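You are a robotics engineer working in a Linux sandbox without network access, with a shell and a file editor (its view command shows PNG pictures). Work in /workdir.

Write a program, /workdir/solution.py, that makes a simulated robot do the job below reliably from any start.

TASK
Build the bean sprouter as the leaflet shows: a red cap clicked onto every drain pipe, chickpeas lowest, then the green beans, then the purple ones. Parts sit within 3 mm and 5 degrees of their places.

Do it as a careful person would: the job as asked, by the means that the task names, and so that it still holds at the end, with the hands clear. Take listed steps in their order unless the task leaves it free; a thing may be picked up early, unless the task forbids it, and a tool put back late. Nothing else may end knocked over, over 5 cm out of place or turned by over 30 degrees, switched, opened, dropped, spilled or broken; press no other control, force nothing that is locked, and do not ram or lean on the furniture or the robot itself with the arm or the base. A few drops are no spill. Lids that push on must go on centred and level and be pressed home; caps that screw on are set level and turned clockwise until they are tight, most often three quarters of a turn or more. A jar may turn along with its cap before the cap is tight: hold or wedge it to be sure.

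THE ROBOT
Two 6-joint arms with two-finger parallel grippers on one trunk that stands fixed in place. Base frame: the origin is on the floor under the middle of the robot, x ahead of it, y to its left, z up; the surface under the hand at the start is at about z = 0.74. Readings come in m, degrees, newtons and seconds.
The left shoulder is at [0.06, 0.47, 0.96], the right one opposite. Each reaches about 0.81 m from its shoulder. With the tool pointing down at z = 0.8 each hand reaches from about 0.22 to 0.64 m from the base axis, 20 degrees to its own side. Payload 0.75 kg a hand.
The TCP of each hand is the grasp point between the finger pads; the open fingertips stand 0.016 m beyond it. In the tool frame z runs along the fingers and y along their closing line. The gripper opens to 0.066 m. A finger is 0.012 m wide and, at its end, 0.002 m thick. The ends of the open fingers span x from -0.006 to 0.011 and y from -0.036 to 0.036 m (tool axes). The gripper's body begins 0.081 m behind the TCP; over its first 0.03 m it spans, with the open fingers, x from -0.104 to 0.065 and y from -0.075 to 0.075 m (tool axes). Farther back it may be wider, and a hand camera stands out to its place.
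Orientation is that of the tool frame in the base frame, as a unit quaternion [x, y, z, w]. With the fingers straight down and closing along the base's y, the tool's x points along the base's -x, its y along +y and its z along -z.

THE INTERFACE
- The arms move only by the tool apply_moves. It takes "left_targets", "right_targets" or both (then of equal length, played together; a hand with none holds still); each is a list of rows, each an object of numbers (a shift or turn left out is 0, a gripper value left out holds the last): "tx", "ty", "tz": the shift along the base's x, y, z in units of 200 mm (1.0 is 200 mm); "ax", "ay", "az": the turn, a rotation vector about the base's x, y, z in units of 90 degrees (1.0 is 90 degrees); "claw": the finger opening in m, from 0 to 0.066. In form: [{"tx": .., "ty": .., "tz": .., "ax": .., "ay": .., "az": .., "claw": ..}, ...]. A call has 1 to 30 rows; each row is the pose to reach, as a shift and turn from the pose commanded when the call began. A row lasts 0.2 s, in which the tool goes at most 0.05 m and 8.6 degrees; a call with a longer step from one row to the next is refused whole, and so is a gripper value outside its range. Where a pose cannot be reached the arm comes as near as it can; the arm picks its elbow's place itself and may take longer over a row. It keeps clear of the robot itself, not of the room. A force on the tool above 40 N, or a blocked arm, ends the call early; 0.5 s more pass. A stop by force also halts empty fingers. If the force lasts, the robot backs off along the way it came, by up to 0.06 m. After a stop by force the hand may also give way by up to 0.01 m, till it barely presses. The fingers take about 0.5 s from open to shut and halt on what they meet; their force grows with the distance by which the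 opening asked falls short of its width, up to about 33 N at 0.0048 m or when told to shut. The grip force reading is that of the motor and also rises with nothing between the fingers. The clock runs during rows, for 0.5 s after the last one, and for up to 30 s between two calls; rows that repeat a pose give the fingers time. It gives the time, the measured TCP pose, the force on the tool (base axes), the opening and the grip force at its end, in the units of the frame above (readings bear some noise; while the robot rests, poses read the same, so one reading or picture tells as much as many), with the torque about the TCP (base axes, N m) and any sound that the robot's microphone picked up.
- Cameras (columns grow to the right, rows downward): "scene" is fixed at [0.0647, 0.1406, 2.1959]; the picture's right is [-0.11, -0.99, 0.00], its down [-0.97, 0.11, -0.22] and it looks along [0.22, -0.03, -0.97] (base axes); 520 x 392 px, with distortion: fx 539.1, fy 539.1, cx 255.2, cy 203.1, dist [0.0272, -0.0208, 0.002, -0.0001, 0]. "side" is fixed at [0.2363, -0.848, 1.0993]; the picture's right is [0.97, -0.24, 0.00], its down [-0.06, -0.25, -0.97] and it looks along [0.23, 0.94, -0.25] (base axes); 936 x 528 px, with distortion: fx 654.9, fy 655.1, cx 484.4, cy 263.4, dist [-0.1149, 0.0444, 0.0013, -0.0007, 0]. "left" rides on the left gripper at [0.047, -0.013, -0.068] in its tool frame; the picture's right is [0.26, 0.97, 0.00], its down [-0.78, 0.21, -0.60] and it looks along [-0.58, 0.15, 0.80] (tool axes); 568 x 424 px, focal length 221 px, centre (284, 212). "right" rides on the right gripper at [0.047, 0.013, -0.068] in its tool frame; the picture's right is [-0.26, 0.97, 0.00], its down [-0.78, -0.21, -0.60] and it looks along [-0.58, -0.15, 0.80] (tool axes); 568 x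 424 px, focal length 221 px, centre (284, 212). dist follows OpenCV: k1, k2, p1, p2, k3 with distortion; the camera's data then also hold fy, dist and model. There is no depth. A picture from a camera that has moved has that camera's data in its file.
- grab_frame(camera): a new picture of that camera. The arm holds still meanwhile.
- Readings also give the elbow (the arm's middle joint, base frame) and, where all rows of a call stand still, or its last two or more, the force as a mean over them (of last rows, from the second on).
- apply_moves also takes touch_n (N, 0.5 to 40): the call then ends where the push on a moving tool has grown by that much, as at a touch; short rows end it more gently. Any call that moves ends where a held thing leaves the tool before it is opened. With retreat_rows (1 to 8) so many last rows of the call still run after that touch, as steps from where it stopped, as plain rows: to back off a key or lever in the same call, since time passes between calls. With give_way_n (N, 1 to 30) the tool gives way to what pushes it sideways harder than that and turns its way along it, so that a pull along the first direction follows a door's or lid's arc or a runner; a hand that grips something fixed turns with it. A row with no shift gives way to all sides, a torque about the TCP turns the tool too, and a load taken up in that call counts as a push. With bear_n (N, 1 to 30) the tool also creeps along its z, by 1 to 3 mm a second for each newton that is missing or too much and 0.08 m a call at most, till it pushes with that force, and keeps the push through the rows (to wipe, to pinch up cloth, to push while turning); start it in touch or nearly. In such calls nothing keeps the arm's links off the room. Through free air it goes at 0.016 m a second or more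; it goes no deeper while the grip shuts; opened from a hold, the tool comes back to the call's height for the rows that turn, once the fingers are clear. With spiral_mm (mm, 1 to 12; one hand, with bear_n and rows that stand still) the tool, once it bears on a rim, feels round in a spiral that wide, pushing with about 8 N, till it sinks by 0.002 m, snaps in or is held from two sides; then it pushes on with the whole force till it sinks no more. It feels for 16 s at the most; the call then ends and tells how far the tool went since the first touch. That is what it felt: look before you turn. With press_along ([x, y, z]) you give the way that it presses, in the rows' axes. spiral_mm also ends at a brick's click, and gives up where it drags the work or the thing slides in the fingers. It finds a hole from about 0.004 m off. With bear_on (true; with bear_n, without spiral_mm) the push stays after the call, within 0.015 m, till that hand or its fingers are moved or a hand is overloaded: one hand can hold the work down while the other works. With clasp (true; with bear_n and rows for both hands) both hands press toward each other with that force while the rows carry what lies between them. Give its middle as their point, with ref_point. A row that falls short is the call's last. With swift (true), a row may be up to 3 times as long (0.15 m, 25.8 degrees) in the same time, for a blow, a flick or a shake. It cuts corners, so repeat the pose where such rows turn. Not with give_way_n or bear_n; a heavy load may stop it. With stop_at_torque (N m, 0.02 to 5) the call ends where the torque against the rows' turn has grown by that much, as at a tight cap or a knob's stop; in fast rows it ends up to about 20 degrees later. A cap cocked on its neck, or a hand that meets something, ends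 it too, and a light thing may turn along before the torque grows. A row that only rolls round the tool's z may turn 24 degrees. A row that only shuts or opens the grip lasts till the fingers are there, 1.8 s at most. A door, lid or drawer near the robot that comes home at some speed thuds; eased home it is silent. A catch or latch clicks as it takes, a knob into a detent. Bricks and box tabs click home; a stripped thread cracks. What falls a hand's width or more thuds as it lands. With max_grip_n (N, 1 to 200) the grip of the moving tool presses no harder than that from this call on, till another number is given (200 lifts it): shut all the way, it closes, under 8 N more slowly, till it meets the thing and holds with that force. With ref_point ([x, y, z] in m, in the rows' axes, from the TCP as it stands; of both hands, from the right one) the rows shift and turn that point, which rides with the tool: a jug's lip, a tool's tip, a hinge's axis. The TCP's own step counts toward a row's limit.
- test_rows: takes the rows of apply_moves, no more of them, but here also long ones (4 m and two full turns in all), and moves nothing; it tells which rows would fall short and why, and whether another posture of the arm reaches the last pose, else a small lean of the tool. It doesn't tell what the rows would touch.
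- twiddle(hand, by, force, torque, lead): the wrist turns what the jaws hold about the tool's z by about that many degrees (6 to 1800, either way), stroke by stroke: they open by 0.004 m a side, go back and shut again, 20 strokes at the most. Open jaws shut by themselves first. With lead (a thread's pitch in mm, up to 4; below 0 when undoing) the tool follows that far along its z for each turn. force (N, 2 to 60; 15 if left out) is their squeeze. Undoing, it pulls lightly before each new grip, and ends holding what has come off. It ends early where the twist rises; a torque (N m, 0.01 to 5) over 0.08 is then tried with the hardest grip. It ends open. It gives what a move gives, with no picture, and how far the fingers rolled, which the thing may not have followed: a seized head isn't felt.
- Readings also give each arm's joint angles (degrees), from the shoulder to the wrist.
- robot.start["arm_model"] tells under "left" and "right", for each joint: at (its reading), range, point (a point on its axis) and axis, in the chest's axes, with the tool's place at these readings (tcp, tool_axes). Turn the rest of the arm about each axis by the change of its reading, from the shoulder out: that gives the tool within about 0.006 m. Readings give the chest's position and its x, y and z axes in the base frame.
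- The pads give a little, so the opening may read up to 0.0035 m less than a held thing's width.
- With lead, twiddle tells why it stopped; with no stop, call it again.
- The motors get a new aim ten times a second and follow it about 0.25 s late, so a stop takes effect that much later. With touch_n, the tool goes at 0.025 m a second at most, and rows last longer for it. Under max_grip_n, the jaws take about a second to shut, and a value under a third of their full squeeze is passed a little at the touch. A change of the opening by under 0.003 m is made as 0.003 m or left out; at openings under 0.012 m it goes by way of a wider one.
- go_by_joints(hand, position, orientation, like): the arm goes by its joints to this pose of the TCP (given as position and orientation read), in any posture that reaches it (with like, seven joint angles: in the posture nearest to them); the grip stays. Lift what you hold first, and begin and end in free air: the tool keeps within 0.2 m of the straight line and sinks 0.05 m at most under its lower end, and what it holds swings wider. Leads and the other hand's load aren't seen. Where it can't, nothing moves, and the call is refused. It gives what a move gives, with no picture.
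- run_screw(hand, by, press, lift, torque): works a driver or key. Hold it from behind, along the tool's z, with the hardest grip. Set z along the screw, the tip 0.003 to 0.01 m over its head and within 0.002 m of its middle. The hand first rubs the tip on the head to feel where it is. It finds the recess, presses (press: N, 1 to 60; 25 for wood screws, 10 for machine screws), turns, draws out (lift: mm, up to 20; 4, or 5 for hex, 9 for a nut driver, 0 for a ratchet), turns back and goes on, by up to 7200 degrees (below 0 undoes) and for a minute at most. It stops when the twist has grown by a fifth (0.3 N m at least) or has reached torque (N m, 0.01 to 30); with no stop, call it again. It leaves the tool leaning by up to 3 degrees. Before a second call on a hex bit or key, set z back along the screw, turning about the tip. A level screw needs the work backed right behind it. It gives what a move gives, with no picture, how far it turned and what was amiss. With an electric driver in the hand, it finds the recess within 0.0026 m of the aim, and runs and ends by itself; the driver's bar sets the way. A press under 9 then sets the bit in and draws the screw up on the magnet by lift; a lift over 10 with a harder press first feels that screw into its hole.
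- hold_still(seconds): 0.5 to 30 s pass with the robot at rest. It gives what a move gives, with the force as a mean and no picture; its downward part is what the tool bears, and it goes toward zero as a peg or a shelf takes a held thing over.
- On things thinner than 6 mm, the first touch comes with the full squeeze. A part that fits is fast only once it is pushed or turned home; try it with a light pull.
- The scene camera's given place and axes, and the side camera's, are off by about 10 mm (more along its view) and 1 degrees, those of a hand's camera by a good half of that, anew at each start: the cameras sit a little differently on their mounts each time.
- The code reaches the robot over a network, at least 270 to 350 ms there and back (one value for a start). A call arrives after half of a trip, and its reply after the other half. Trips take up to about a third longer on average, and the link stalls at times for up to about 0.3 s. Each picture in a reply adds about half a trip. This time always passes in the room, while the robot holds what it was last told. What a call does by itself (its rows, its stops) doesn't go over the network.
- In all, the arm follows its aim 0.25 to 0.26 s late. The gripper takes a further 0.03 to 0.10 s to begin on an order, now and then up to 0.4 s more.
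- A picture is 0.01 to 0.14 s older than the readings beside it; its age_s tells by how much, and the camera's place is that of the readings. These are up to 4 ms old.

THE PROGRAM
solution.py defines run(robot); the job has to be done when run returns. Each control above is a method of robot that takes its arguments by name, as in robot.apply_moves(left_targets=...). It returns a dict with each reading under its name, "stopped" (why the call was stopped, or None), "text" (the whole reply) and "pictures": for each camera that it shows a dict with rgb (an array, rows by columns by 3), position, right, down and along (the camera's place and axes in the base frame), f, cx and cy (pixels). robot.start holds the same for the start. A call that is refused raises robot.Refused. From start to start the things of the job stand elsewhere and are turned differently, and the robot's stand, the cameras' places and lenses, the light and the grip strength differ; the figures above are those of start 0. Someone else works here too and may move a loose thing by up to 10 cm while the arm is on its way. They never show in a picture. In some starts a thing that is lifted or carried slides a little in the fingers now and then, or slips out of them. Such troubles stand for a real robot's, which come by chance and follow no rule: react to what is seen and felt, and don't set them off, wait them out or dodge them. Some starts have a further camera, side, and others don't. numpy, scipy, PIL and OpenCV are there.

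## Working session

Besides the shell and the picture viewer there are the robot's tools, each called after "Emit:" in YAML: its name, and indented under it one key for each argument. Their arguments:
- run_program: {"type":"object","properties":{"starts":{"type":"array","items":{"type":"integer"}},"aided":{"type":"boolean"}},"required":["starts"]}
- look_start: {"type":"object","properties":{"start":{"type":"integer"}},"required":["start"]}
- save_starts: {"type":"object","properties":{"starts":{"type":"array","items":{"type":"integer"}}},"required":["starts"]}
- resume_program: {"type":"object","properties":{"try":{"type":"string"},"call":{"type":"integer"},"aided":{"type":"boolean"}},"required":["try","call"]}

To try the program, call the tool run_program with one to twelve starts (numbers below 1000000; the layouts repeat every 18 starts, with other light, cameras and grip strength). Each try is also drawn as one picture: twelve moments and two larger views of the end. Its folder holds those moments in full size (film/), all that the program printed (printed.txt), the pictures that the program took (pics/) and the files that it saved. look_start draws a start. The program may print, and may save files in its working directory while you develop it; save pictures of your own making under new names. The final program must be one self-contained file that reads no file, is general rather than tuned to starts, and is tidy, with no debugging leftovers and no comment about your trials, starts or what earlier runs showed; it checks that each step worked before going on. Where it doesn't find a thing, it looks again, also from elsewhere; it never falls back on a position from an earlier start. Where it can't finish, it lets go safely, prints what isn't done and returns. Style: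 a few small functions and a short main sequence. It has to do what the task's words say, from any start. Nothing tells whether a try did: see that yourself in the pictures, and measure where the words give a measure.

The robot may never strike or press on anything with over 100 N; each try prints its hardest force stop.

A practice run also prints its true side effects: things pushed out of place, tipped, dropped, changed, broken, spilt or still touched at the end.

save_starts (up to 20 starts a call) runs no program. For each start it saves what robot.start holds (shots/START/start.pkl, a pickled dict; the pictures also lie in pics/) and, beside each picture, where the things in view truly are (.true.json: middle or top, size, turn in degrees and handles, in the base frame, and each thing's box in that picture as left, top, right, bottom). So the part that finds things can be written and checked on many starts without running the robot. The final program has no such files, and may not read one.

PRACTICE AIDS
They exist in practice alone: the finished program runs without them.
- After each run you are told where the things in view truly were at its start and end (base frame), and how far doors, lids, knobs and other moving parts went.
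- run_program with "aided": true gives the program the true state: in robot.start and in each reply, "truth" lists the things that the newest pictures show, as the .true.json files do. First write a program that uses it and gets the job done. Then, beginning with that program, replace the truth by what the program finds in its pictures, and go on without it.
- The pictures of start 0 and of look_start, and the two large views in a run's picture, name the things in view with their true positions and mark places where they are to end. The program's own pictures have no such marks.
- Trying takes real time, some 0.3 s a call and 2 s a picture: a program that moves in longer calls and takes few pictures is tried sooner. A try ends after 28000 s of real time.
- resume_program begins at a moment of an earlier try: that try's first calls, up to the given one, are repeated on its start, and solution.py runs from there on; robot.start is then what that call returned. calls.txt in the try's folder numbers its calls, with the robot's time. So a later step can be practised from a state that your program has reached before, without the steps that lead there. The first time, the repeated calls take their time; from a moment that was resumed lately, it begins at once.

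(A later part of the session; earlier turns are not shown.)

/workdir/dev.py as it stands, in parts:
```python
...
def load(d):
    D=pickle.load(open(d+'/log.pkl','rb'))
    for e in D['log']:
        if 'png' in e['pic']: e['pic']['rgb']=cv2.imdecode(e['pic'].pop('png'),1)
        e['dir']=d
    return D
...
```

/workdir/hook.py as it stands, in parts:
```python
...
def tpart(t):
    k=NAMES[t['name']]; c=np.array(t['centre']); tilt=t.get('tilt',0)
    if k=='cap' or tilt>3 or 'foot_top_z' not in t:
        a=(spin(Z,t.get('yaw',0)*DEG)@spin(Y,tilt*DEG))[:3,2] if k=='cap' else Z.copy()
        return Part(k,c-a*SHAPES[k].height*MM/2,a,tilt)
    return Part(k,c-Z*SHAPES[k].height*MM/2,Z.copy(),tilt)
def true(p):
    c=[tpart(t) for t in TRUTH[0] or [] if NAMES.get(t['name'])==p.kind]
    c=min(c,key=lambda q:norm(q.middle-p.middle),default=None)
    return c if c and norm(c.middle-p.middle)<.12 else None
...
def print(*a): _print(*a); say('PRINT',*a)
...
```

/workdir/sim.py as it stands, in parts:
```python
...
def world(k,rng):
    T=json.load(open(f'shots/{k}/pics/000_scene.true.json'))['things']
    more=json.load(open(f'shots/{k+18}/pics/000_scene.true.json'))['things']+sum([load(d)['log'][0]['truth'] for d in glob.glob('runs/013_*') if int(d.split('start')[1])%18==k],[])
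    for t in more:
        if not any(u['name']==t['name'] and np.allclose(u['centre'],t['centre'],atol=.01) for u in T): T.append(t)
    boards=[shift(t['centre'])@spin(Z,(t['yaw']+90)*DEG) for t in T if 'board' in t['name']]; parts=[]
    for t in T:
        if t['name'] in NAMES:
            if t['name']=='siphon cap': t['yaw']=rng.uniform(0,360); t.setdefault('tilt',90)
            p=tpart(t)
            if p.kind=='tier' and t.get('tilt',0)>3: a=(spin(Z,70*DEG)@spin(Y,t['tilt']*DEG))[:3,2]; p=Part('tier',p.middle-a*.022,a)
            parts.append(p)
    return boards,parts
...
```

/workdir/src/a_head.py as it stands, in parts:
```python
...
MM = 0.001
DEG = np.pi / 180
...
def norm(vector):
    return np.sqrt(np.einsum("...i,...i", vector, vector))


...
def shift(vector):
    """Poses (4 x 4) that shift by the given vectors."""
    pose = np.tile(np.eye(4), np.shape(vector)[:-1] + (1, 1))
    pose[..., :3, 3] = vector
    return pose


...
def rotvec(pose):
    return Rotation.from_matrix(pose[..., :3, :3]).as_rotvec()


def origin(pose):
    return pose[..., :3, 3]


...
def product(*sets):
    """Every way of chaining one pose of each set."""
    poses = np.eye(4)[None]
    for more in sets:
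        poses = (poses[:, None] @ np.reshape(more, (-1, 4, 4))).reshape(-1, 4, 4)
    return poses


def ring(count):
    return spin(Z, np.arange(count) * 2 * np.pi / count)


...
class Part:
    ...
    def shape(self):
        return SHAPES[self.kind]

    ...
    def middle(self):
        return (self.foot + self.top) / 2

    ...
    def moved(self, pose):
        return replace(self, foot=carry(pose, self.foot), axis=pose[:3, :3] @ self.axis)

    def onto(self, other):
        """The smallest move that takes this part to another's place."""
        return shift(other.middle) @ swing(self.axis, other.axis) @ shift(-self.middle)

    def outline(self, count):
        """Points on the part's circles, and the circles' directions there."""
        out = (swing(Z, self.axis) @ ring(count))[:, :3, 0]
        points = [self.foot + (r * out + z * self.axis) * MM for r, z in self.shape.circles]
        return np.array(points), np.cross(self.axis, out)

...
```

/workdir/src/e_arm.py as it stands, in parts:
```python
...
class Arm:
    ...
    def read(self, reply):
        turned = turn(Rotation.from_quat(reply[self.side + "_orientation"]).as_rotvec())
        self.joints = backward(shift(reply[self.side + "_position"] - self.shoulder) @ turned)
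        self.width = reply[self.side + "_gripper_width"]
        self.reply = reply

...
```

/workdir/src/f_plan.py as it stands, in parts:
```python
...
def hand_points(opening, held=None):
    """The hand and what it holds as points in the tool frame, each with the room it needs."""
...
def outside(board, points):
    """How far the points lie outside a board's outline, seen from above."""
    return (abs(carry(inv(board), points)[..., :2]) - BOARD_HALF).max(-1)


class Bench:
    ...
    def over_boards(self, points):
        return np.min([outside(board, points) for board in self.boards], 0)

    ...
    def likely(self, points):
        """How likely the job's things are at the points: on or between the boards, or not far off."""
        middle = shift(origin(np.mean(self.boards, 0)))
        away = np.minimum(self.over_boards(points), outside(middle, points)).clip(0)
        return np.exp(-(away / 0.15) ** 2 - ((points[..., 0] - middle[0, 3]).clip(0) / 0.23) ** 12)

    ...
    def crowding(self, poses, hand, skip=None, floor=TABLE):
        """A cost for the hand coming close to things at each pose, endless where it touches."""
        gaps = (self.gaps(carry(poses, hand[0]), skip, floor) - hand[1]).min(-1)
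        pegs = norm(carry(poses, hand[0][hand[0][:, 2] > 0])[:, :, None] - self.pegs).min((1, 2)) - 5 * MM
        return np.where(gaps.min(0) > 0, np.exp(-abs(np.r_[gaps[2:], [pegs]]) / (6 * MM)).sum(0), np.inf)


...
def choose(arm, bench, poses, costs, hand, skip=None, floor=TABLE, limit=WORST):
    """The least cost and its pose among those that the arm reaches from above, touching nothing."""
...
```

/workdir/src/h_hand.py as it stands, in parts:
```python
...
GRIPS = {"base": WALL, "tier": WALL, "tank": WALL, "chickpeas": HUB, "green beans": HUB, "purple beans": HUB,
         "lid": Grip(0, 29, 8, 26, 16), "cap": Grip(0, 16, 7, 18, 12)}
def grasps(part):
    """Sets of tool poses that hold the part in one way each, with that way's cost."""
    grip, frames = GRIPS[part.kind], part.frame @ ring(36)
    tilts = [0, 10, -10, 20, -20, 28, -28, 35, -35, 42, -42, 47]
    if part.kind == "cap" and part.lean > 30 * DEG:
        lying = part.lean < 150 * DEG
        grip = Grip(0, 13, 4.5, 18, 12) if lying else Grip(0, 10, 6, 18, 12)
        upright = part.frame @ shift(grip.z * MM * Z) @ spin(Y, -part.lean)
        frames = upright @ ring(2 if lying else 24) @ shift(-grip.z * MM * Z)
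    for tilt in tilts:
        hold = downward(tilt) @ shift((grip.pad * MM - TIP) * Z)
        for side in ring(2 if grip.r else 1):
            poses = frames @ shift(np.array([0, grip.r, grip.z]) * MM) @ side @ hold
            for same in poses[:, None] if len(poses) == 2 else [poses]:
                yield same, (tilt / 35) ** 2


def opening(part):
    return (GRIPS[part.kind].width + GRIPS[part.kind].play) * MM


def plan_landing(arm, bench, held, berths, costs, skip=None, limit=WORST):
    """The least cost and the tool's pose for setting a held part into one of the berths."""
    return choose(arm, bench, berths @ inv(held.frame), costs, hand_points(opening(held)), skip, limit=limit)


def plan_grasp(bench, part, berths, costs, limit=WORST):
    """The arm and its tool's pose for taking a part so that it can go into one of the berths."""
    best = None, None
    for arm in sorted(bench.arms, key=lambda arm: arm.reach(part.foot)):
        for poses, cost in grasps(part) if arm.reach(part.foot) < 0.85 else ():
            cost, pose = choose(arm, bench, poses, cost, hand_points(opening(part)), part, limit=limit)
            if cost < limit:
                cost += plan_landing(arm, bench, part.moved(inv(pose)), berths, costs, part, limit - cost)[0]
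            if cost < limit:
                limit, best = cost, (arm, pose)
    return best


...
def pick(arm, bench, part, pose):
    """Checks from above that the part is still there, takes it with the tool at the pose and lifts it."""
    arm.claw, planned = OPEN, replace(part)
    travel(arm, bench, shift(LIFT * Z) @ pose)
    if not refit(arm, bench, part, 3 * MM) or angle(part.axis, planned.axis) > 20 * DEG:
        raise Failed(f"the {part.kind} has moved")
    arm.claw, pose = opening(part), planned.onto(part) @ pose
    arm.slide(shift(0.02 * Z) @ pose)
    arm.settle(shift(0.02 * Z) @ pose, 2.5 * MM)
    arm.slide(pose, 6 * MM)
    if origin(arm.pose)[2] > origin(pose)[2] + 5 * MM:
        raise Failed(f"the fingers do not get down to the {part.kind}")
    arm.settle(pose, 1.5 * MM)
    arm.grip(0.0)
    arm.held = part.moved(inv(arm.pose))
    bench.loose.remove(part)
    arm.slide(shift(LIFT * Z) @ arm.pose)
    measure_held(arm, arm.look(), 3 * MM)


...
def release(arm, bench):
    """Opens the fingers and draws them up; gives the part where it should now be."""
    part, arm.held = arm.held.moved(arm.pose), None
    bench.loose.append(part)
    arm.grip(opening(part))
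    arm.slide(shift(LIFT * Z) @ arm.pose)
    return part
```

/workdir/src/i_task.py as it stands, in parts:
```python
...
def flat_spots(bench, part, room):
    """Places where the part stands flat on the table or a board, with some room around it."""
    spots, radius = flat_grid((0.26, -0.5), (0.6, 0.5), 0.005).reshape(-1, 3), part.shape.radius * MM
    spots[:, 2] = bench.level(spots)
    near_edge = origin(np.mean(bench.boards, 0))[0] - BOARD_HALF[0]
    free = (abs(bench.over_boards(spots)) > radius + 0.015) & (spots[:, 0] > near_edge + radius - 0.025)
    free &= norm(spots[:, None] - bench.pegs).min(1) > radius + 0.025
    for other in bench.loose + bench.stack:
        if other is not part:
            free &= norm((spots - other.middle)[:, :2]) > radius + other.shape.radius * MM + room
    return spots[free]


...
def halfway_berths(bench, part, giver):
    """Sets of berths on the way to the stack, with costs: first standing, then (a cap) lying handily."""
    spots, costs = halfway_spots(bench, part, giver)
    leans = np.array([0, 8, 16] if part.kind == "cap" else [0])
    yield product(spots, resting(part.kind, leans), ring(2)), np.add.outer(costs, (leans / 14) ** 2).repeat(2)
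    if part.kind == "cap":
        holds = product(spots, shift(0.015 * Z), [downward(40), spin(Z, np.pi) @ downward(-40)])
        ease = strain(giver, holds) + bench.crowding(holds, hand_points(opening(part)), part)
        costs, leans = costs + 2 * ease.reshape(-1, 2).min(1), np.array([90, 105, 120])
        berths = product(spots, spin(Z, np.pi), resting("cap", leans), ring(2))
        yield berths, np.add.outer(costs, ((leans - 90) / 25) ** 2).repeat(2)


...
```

```bash
cd /workdir; export OMP_NUM_THREADS=1 OPENBLAS_NUM_THREADS=1; cat > t12.py <<'E'
import sys; sys.argv=['','0','0','-i']
try: exec(open('sim.py').read())
except SystemExit: pass
for k in range(18):
    B.boards,B.loose=world(k,rng)
    print(k,[((origin(b)/MM)[:2].round().tolist(), round(rotvec(b)[2]/DEG)) for b in B.boards])
    for c in B.loose:
        if c.kind=='cap':
            print('    ',(c.middle/MM).round(),'tilt',round(c.lean/DEG),'edge %.0f'%(B.over_boards(c.middle)/MM),'peg %.0f'%(norm((B.pegs-c.middle)[:,:2]).min()/MM),'near',sorted((round(float(norm((o.middle-c.middle)[:2])/MM-o.shape.radius)),o.kind) for o in B.loose if o is not c)[:2])
E
python3 t12.py; python3 -c "
import json;T=json.load(open('shots/4/pics/000_scene.true.json'))['things']
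for t in T: print(t)"
```

```text
0 [([457.0, -180.0], 0), ([455.0, 335.0], -9)]
     [311. 320. 761.] tilt 90 edge -28 peg 43 near [(45, 'tank'), (50, 'cap')]
     [299. 262. 761.] tilt 90 edge -25 peg 17 near [(44, 'tank'), (50, 'cap')]
     [ 337. -159.  761.] tilt 90 edge -48 peg 64 near [(43, 'purple beans'), (70, 'cap')]
     [ 258. -159.  749.] tilt 89 edge 32 peg 80 near [(70, 'cap'), (115, 'purple beans')]
1 [([457.0, 310.0], 0), ([446.0, -176.0], 1)]
     [297. 374. 761.] tilt 90 edge -8 peg 22 near [(59, 'tier'), (62, 'cap')]
     [293. 303. 761.] tilt 90 edge -4 peg 75 near [(62, 'cap'), (87, 'tier')]
     [ 283. -206.  761.] tilt 90 edge -4 peg 56 near [(70, 'lid'), (143, 'cap')]
     [ 325. -352.  749.] tilt 90 edge 29 peg 96 near [(108, 'lid'), (143, 'cap')]
2 [([456.0, 307.0], -2), ([446.0, -188.0], 4)]
     [301. 249. 761.] tilt 90 edge -15 peg 18 near [(53, 'tank'), (64, 'cap')]
     [310. 321. 761.] tilt 90 edge -21 peg 71 near [(64, 'cap'), (74, 'tank')]
     [ 303. -224.  761.] tilt 90 edge -22 peg 54 near [(53, 'lid'), (89, 'cap')]
     [ 264. -314.  749.] tilt 89 edge 23 peg 56 near [(89, 'cap'), (94, 'lid')]
3 [([493.0, -118.0], -2), ([499.0, 344.0], 0)]
     [491. 370. 761.] tilt 90 edge -119 peg 147 near [(44, 'cap'), (49, 'tank')]
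     [440. 384. 761.] tilt 90 edge -105 peg 95 near [(44, 'cap'), (57, 'tank')]
     [ 336. -130.  761.] tilt 90 edge -11 peg 64 near [(54, 'cap'), (82, 'lid')]
     [ 344. -192.  764.] tilt 0 edge -21 peg 2 near [(39, 'lid'), (54, 'cap')]
4 [([457.0, -180.0], 0), ([457.0, 310.0], 0)]
     [543. 366. 761.] tilt 89 edge -81 peg 232 near [(64, 'tier'), (73, 'tier')]
     [310. 309. 761.] tilt 89 edge -20 peg 79 near [(51, 'tank'), (69, 'tier')]
     [ 332. -336.  749.] tilt 90 edge 11 peg 79 near [(59, 'lid'), (135, 'cap')]
     [ 476. -340.  749.] tilt 90 edge 15 peg 182 near [(52, 'lid'), (80, 'green beans')]
5 [([441.0, 99.0], -1), ([457.0, -380.0], 0)]
     [391. 272. 749.] tilt 89 edge 27 peg 130 near [(45, 'tier'), (77, 'cap')]
     [306. 257. 749.] tilt 89 edge 11 peg 76 near [(69, 'tier'), (77, 'cap')]
     [ 547. -360.  761.] tilt 90 edge -77 peg 243 near [(38, 'chickpeas'), (81, 'green beans')]
     [ 298. -354.  761.] tilt 90 edge -8 peg 56 near [(75, 'purple beans'), (93, 'lid')]
6 [([457.0, 210.0], 0), ([473.0, -272.0], 0)]
     [302. 344. 761.] tilt 90 edge -11 peg 55 near [(70, 'tier'), (151, 'cap')]
     [310. 184. 761.] tilt 90 edge -20 peg 54 near [(56, 'tank'), (85, 'tier')]
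     [ 355. -196.  761.] tilt 90 edge -50 peg 27 near [(26, 'purple beans'), (151, 'chickpeas')]
     [ 322. -410.  761.] tilt 90 edge -7 peg 58 near [(57, 'lid'), (188, 'purple beans')]
7 [([457.0, 310.0], 0), ([444.0, -184.0], 0)]
     [382. 308. 761.] tilt 90 edge -92 peg 105 near [(38, 'tank'), (46, 'cap')]
     [413. 354. 761.] tilt 90 edge -101 peg 107 near [(46, 'cap'), (63, 'tier')]
     [ 295. -220.  761.] tilt 90 edge -18 peg 44 near [(52, 'lid'), (73, 'cap')]
     [ 300. -302.  761.] tilt 90 edge -24 peg 38 near [(51, 'lid'), (73, 'cap')]
8 [([507.0, -180.0], 0), ([507.0, 310.0], 0)]
     [581. 471. 749.] tilt 90 edge 16 peg 233 near [(37, 'tier'), (88, 'tier')]
     [362. 230. 764.] tilt 0 edge -22 peg 0 near [(50, 'tank'), (145, 'base')]
     [ 349. -128.  761.] tilt 90 edge -9 peg 31 near [(67, 'purple beans'), (123, 'lid')]
     [ 342. -277.  761.] tilt 90 edge -3 peg 26 near [(79, 'lid'), (140, 'cap')]
9 [([453.0, -289.0], 5), ([431.0, 209.0], 0)]
     [296. 230. 761.] tilt 90 edge -32 peg 60 near [(73, 'tank'), (77, 'tier')]
     [450. 229. 761.] tilt 90 edge -125 peg 175 near [(40, 'tier'), (56, 'tank')]
     [ 300. -290.  761.] tilt 90 edge -15 peg 68 near [(76, 'purple beans'), (80, 'lid')]
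     [ 291. -196.  761.] tilt 90 edge -14 peg 28 near [(67, 'purple beans'), (85, 'cap')]
10 [([507.0, -330.0], 0), ([507.0, 160.0], 0)]
     [344. 330. 749.] tilt 89 edge 25 peg 92 near [(77, 'tier'), (185, 'tank')]
     [372.  62. 761.] tilt 90 edge -32 peg 21 near [(56, 'tank'), (180, 'tier')]
     [ 320. -292.  752.] tilt 180 edge 19 peg 59 near [(92, 'purple beans'), (116, 'cap')]
     [ 362. -410.  764.] tilt 0 edge -22 peg 0 near [(79, 'lid'), (116, 'cap')]
11 [([457.0, 310.0], 0), ([457.0, -180.0], 0)]
     [568. 471. 749.] tilt 90 edge 16 peg 269 near [(34, 'tier'), (124, 'tier')]
     [304. 305. 761.] tilt 90 edge -14 peg 75 near [(71, 'tank'), (77, 'tier')]
     [ 312. -100.  764.] tilt 0 edge -22 peg 0 near [(53, 'purple beans'), (125, 'lid')]
     [ 345. -343.  749.] tilt 90 edge 18 peg 89 near [(56, 'lid'), (197, 'purple beans')]
12 [([457.0, 210.0], 0), ([457.0, -280.0], 0)]
     [374. 371. 749.] tilt 90 edge 16 peg 102 near [(41, 'tier'), (153, 'tier')]
     [294. 228. 761.] tilt 90 edge -4 peg 65 near [(74, 'tier'), (92, 'tank')]
     [ 263. -251.  752.] tilt 0 edge 26 peg 71 near [(63, 'purple beans'), (140, 'lid')]
     [ 303. -447.  749.] tilt 89 edge 22 peg 87 near [(57, 'lid'), (191, 'cap')]
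13 [([457.0, -185.0], 0), ([457.0, 310.0], 0)]
     [316. 356. 761.] tilt 90 edge -26 peg 34 near [(49, 'tier'), (96, 'tank')]
     [521. 352. 761.] tilt 90 edge -103 peg 212 near [(64, 'tier'), (74, 'tier')]
     [ 295. -102.  761.] tilt 90 edge -5 peg 17 near [(46, 'purple beans'), (137, 'lid')]
     [ 297. -250.  761.] tilt 90 edge -7 peg 21 near [(58, 'lid'), (139, 'cap')]
14 [([457.0, 210.0], 0), ([451.0, -281.0], 2)]
     [524. 374. 749.] tilt 90 edge 19 peg 228 near [(42, 'tier'), (89, 'tier')]
     [311. 112. 761.] tilt 90 edge -21 peg 18 near [(48, 'tank'), (142, 'tier')]
     [ 262. -351.  749.] tilt 89 edge 24 peg 49 near [(78, 'cap'), (91, 'lid')]
     [ 267. -264.  752.] tilt 180 edge 16 peg 68 near [(78, 'cap'), (98, 'purple beans')]
15 [([445.0, 301.0], 4), ([457.0, -180.0], 0)]
     [341. 467. 752.] tilt 0 edge 28 peg 107 near [(55, 'tier'), (192, 'tank')]
     [282. 267. 761.] tilt 90 edge -3 peg 61 near [(72, 'tank'), (97, 'tier')]
     [ 316. -121.  761.] tilt 90 edge -26 peg 21 near [(49, 'purple beans'), (105, 'lid')]
     [ 439. -368.  749.] tilt 89 edge 43 peg 167 near [(62, 'lid'), (118, 'green beans')]
16 [([448.0, 311.0], 5), ([442.0, -170.0], 2)]
     [285. 440. 761.] tilt 86 edge -2 peg 63 near [(41, 'tier'), (114, 'cap')]
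     [343. 331. 761.] tilt 89 edge -65 peg 66 near [(51, 'tier'), (60, 'tank')]
     [ 287. -127.  761.] tilt 90 edge -14 peg 33 near [(64, 'purple beans'), (104, 'lid')]
     [ 287. -276.  761.] tilt 90 edge -9 peg 25 near [(60, 'lid'), (140, 'cap')]
17 [([452.0, 334.0], -5), ([458.0, -185.0], -2)]
     [292. 330. 761.] tilt 90 edge -8 peg 64 near [(71, 'tank'), (88, 'cap')]
     [293. 233. 761.] tilt 90 edge -18 peg 35 near [(57, 'tank'), (88, 'cap')]
     [262. -61. 749.] tilt 90 edge 33 peg 67 near [(114, 'purple beans'), (188, 'lid')]
     [ 311. -261.  764.] tilt 0 edge -23 peg 1 near [(43, 'lid'), (134, 'purple beans')]
{'name': 'sprouter base', 'centre': [0.571, 0.056, 0.762], 'size': [0.124, 0.124, 0.045], 'yaw': -172.0, 'tilt': 0, 'foot_top_z': [0.74, 0.785], 'box': [205, 254, 262, 312]}
{'name': 'sprouter tier', 'centre': [0.589, 0.477, 0.77], 'size': [0.112, 0.112, 0.044], 'yaw': 139.0, 'tilt': 10, 'foot_top_z': [0.735, 0.806], 'box': [398, 248, 455, 303]}
{'name': 'chickpea sieve', 'centre': [0.551, -0.127, 0.766], 'size': [0.095, 0.095, 0.028], 'yaw': 18.0, 'tilt': 0, 'foot_top_z': [0.752, 0.78], 'box': [128, 258, 172, 302]}
{'name': 'sprouter tier', 'centre': [0.557, 0.238, 0.774], 'size': [0.112, 0.112, 0.044], 'yaw': -90.0, 'tilt': 0, 'foot_top_z': [0.752, 0.796], 'box': [290, 242, 342, 295]}
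{'name': 'mung bean sieve', 'centre': [0.586, -0.276, 0.766], 'size': [0.095, 0.095, 0.028], 'yaw': -64.0, 'tilt': 0, 'foot_top_z': [0.752, 0.78], 'box': [59, 280, 105, 324]}
{'name': 'sprouter tier', 'centre': [0.412, 0.382, 0.774], 'size': [0.112, 0.112, 0.044], 'yaw': -90.0, 'tilt': 0, 'foot_top_z': [0.752, 0.796], 'box': [346, 174, 399, 226]}
{'name': 'adzuki bean sieve', 'centre': [0.395, -0.081, 0.766], 'size': [0.095, 0.095, 0.028], 'yaw': -163.0, 'tilt': 0, 'foot_top_z': [0.752, 0.78], 'box': [148, 190, 190, 231]}
{'name': 'water tank', 'centre': [0.401, 0.252, 0.774], 'size': [0.112, 0.112, 0.044], 'yaw': 88.0, 'tilt': 0, 'foot_top_z': [0.752, 0.796], 'box': [289, 174, 341, 226]}
{'name': 'sprouter lid', 'centre': [0.412, -0.252, 0.77], 'size': [0.114, 0.114, 0.036], 'yaw': -90.0, 'tilt': 0, 'foot_top_z': [0.752, 0.788], 'box': [68, 199, 119, 248]}
{'name': 'siphon cap', 'centre': [0.543, 0.366, 0.761], 'size': [0.018, 0.018, 0.024], 'yaw': -12.0, 'tilt': 89, 'foot_top_z': [0.748, 0.773], 'box': [365, 254, 378, 264]}
{'name': 'siphon cap', 'centre': [0.31, 0.309, 0.761], 'size': [0.018, 0.018, 0.024], 'yaw': 28.0, 'tilt': 89, 'foot_top_z': [0.748, 0.773], 'box': [326, 157, 339, 169]}
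{'name': 'siphon cap', 'centre': [0.332, -0.336, 0.749], 'size': [0.018, 0.018, 0.024], 'yaw': -6.0, 'tilt': 90, 'foot_top_z': [0.74, 0.758], 'box': [55, 187, 64, 199]}
{'name': 'siphon cap', 'centre': [0.476, -0.34, 0.749], 'size': [0.018, 0.018, 0.024], 'yaw': -105.0, 'tilt': 90, 'foot_top_z': [0.74, 0.758], 'box': [49, 250, 62, 260]}
{'name': 'dark bamboo board', 'centre': [0.457, -0.18, 0.75], 'size': [0.29, 0.335, 0.02], 'yaw': -90.0, 'tilt': 0, 'foot_top_z': [0.74, 0.76], 'box': [60, 167, 194, 322]}
{'name': 'light bamboo board', 'centre': [0.457, 0.31, 0.75], 'size': [0.29, 0.335, 0.02], 'yaw': -90.0, 'tilt': 0, 'foot_top_z': [0.74, 0.76], 'box': [271, 151, 416, 304]}
```

```bash
cd /workdir; python3 -c "
import cv2
im=cv2.imread('shots/4/pics/000_scene.png'); im2=cv2.imread('shots/22/pics/000_scene.png')
import numpy as np
cv2.imwrite('v/m.png',cv2.resize(np.vstack([im[70:290],im2[70:290]]),None,fx=2.2,fy=2.2,interpolation=cv2.INTER_CUBIC))"
```

```text
(no output)
```

View /workdir/v/m.png

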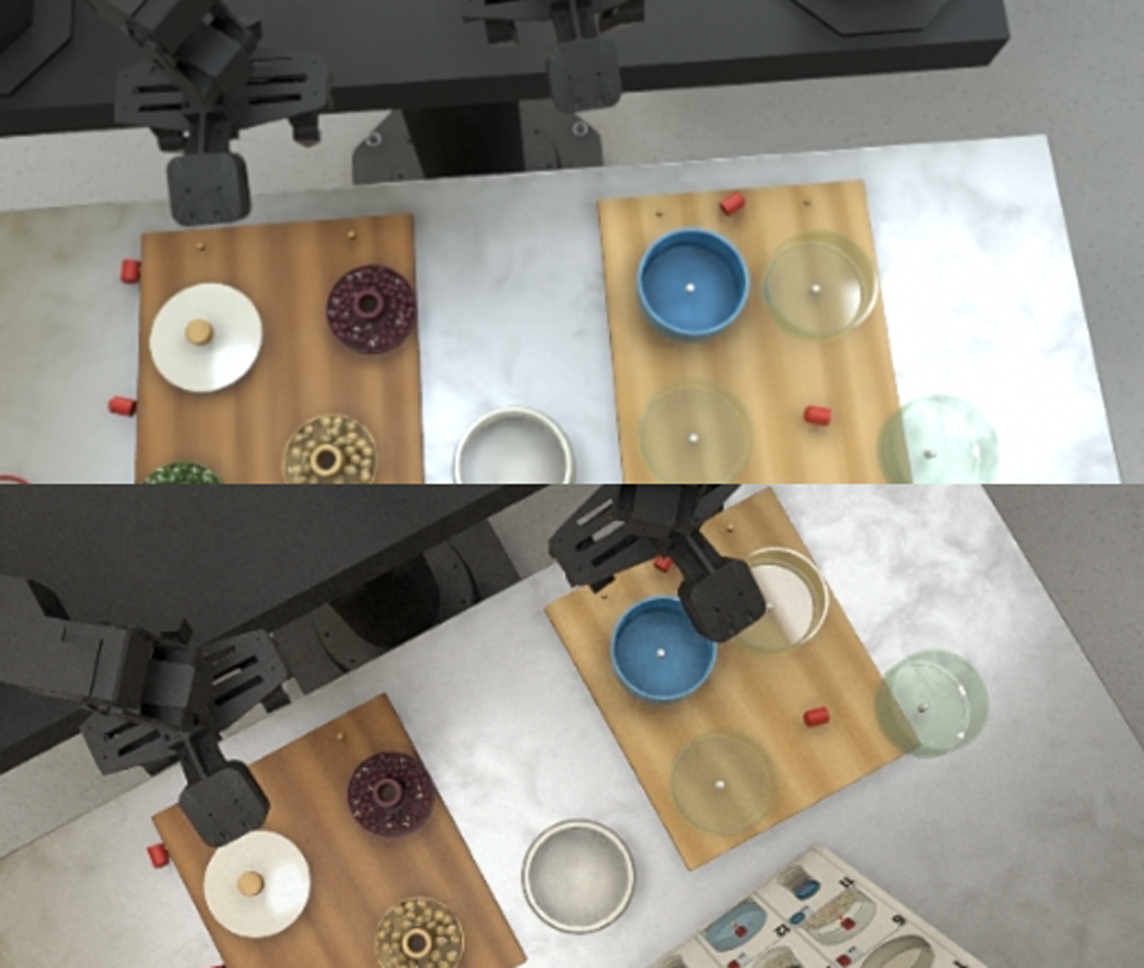

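```bash
cd /workdir; export OMP_NUM_THREADS=1 OPENBLAS_NUM_THREADS=1; python3 - <<'E'
import re
def sub(f,a,b):
    s=open(f).read(); assert s.count(a)==1,(f,a,s.count(a)); open(f,'w').write(s.replace(a,b))
sub('src/h_hand.py','frames = upright @ ring(2 if lying else 24) @ shift(-grip.z * MM * Z)','frames = upright @ ring(4 if lying else 24) @ shift(-grip.z * MM * Z)')
sub('src/h_hand.py','for same in poses[:, None] if len(poses) == 2 else [poses]:','for same in poses[:, None] if len(poses) == 4 else [poses]:')
sub('src/h_hand.py','''def opening(part):
    return (GRIPS[part.kind].width + GRIPS[part.kind].play) * MM
''','''def opening(held):
    """How far the fingers open for a part, given in the tool's frame; a cap may be pinched by its ends."""
    grip = GRIPS[held.kind]
    return (grip.width + grip.play + 6 * abs(held.axis[1])) * MM
''')
sub('src/h_hand.py','''            cost, pose = choose(arm, bench, poses, cost, hand_points(opening(part)), part, limit=limit)
            if cost < limit:
                cost += plan_landing(arm, bench, part.moved(inv(pose)), berths, costs, part, limit - cost)[0]
''','''            held = part.moved(inv(poses[0]))
            cost, pose = choose(arm, bench, poses, cost, hand_points(opening(held)), part, limit=limit)
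            if cost < limit:
                cost += plan_landing(arm, bench, held, berths, costs, part, limit - cost)[0]
''')
sub('src/h_hand.py','arm.claw, pose = opening(part), planned.onto(part) @ pose','arm.claw, pose = opening(planned.moved(inv(pose))), planned.onto(part) @ pose')
sub('src/h_hand.py','''    part, arm.held = arm.held.moved(arm.pose), None
    bench.loose.append(part)
    arm.grip(opening(part))
''','''    part, wide, arm.held = arm.held.moved(arm.pose), opening(arm.held), None
    bench.loose.append(part)
    arm.grip(wide)
''')
sub('src/i_task.py','holds = product(spots, shift(0.015 * Z),','holds = product(spots, shift(0.022 * Z),')
sub('src/i_task.py','bench.crowding(holds, hand_points(opening(part)), part)','bench.crowding(holds, hand_points(0.03), part)')
sub('src/i_task.py','''    free &= norm(spots[:, None] - bench.pegs).min(1) > radius + 0.025
''','''    free &= (norm(spots[:, None] - bench.pegs).min(1) > radius + 0.025) & (bench.likely(spots) > 0.95)
''')
sub('sim.py','''            p=tpart(t)
''','''            p=tpart(t)
            while p.kind=='cap' and p.middle[2]<.755 and min(outside(b,p.outline(16)[0]).min() for b in boards)<-.0005: t['yaw']=rng.uniform(0,360); p=tpart(t)
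''')
E
cat > all.sh <<'E'
#!/bin/bash
export OMP_NUM_THREADS=1 OPENBLAS_NUM_THREADS=1
seed=${1:-0}; shift
echo ${@:-$(seq 0 17)} | tr ' ' '\n' | xargs -P2 -I{} sh -c "timeout 150 python3 sim.py {} $seed > v/sim{}.txt 2>&1 || echo TIMEOUT >> v/sim{}.txt"
for k in ${@:-$(seq 0 17)}; do echo "== $k"; tail -n 5 v/sim$k.txt | cut -c1-420; done
E
chmod +x all.sh; time ./all.sh 0 0 4 7 5
```

```text
== 0
TIMEOUT
== 4
TIMEOUT
== 7
TIMEOUT
== 5
TIMEOUT
real	5m0.145s
user	7m6.150s
sys	0m45.530s
```

```bash
cd /workdir; export OMP_NUM_THREADS=1 OPENBLAS_NUM_THREADS=1; cat prof.py; timeout 60 python3 -u sim.py 0 0 -v | cut -c1-200 | grep -v settle | head -70
```

```text
import cProfile,pstats,sys,signal
sys.argv=['sim.py']+sys.argv[1:]
def h(*a): raise KeyboardInterrupt
signal.signal(signal.SIGALRM,h); signal.alarm(100)
p=cProfile.Profile()
try: p.runctx(open('sim.py').read(),G:={'__name__':'x'},G)
except KeyboardInterrupt: pass
pstats.Stats(p).sort_stats('cumtime').print_stats(22)
STEP base
  plan base 0.08718844300000006 left tilt 0
   grip 0.0 66.10000000000001
  hover tilt 0  est []
   grip 27.000000000000004 66.10000000000001
  release (array([330.,  45., 740.]), [], 'F', [0.3, -0.2, 0.0])
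DONE base real 1
STEP tier
  plan tier 0.08270621899999986 left tilt 0
   grip 0.0 66.10000000000001
  stack base [330.  45. 762.] lean 0.0 q 0.00 moved [0. 0. 0.]
  hover tilt 0  est [-0.  0. 61.]
   grip 27.0 66.10000000000001
  release (array([330.,  45., 779.]), array([ 0., -0., 39.]), 'F', [0.3, -0.2, 0.0])
DONE tier real 2
STEP cap
  plan cap 0.11298078700000014 None None
  plan cap 0.49327180499999956 left tilt 28
   grip 0.0 66.10000000000001
  hover tilt 54  est [-45.  450.  -17.4]
   grip 30.0 66.10000000000001
  release (array([285. , 496.7, 741.8]), array([-45. , 451.7, -37.2]), 'F', [0.3, -0.2, 0.0])
  plan cap 0.09196371400000025 left tilt 0
   grip 0.0 66.10000000000001
  stack tier [330.  45. 801.] lean 0.0 q 0.00 moved [0. 0. 0.]
  hover tilt 0  est [-0. -0. 34.]
   grip 30.000000000000004 66.10000000000001
  release (array([330.,  45., 783.]), array([ 0., -0.,  4.]), 'F', [0.3, -0.2, 0.0])
DONE cap real 5
STEP chickpeas
  plan chickpeas 0.16181614899999985 right tilt 10
   grip 0.0 66.10000000000001
  stack tier [330.  45. 801.] lean 0.0 q 0.00 moved [0. 0. 0.]
  hover tilt 10  est [ 0.  0. 43.]
   grip 44.0 66.10000000000001
  release (array([330.,  45., 788.]), array([0., 0., 9.]), 'F', [-0.7, 0.4, 0.0])
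DONE chickpeas real 7
STEP tier
  plan tier 0.22799624399999985 left tilt 0
   grip 0.0 66.10000000000001
  stack tier [330.  45. 801.] lean 0.0 q 0.00 moved [0. 0. 0.]
  hover tilt 0  est [ 0. -0. 59.]
   grip 27.0 66.10000000000001
  release (array([330.,  45., 816.]), array([-0.,  0., 37.]), 'F', [0.3, -0.2, 0.0])
DONE tier real 8
STEP cap
  plan cap 0.1143128769999997 None None
  plan cap 0.7235034020000004 None None
  plan cap 0.7711750680000016 left tilt 28
   grip 0.0 66.10000000000001
  hover tilt 0  est [-45.  450.  -58.5]
   grip 36.0 66.10000000000001
  release (array([288.1, 483.4, 749.5]), array([-41.9, 438.4, -66.5]), 'F', [0.3, -0.2, 0.0])
  plan cap 0.060072642999999815 None None
  plan cap 1.0433180569999987 left tilt 35
   grip 0.0 66.10000000000001
  hover tilt 47  est [-45.  450.  -54.4]
   grip 30.0 66.10000000000001
  release (array([285. , 496.7, 741.8]), array([-45. , 451.7, -74.2]), 'F', [0.3, -0.2, 0.0])
  plan cap 0.34052832799999777 left tilt 0
   grip 0.0 66.10000000000001
  stack tier [330.  45. 838.] lean 0.0 q 0.00 moved [0. 0. 0.]
  hover tilt 0  est [-0.  0. 34.]
   grip 30.0 66.10000000000001
  release (array([330.,  45., 820.]), array([0., 0., 4.]), 'F', [0.3, -0.2, 0.0])
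DONE cap real 17
STEP green beans
  plan green beans 0.47493047400000066 right tilt 10
   grip 0.0 66.10000000000001
  stack tier [330.  45. 838.] lean 0.0 q 0.00 moved [0. 0. 0.]
```

```bash
cd /workdir; export OMP_NUM_THREADS=1 OPENBLAS_NUM_THREADS=1; timeout 70 python3 -u sim.py 0 0 -v | cut -c1-200 | grep -v -e settle -e grip -e stack | tail -n +47 | head -50
```

```text
  release (array([330.,  45., 825.]), array([-0., -0.,  9.]), 'F', [-0.7, 0.4, 0.0])
DONE green beans real 14
STEP tier
  plan tier 0.6980929430000025 left tilt 0
  hover tilt 0  est [ 0. -0. 59.]
  release (array([330.,  45., 853.]), array([-0., -0., 37.]), 'F', [0.3, -0.2, 0.0])
DONE tier real 18
STEP cap
  plan cap 0.10053130799999721 None None
  plan cap 4.039349654000002 None None
  plan cap 4.041478141999995 None None
cap: no way to take the cap
  plan cap 0.09152189799999633 None None
  plan cap 7.386783672 None None
```

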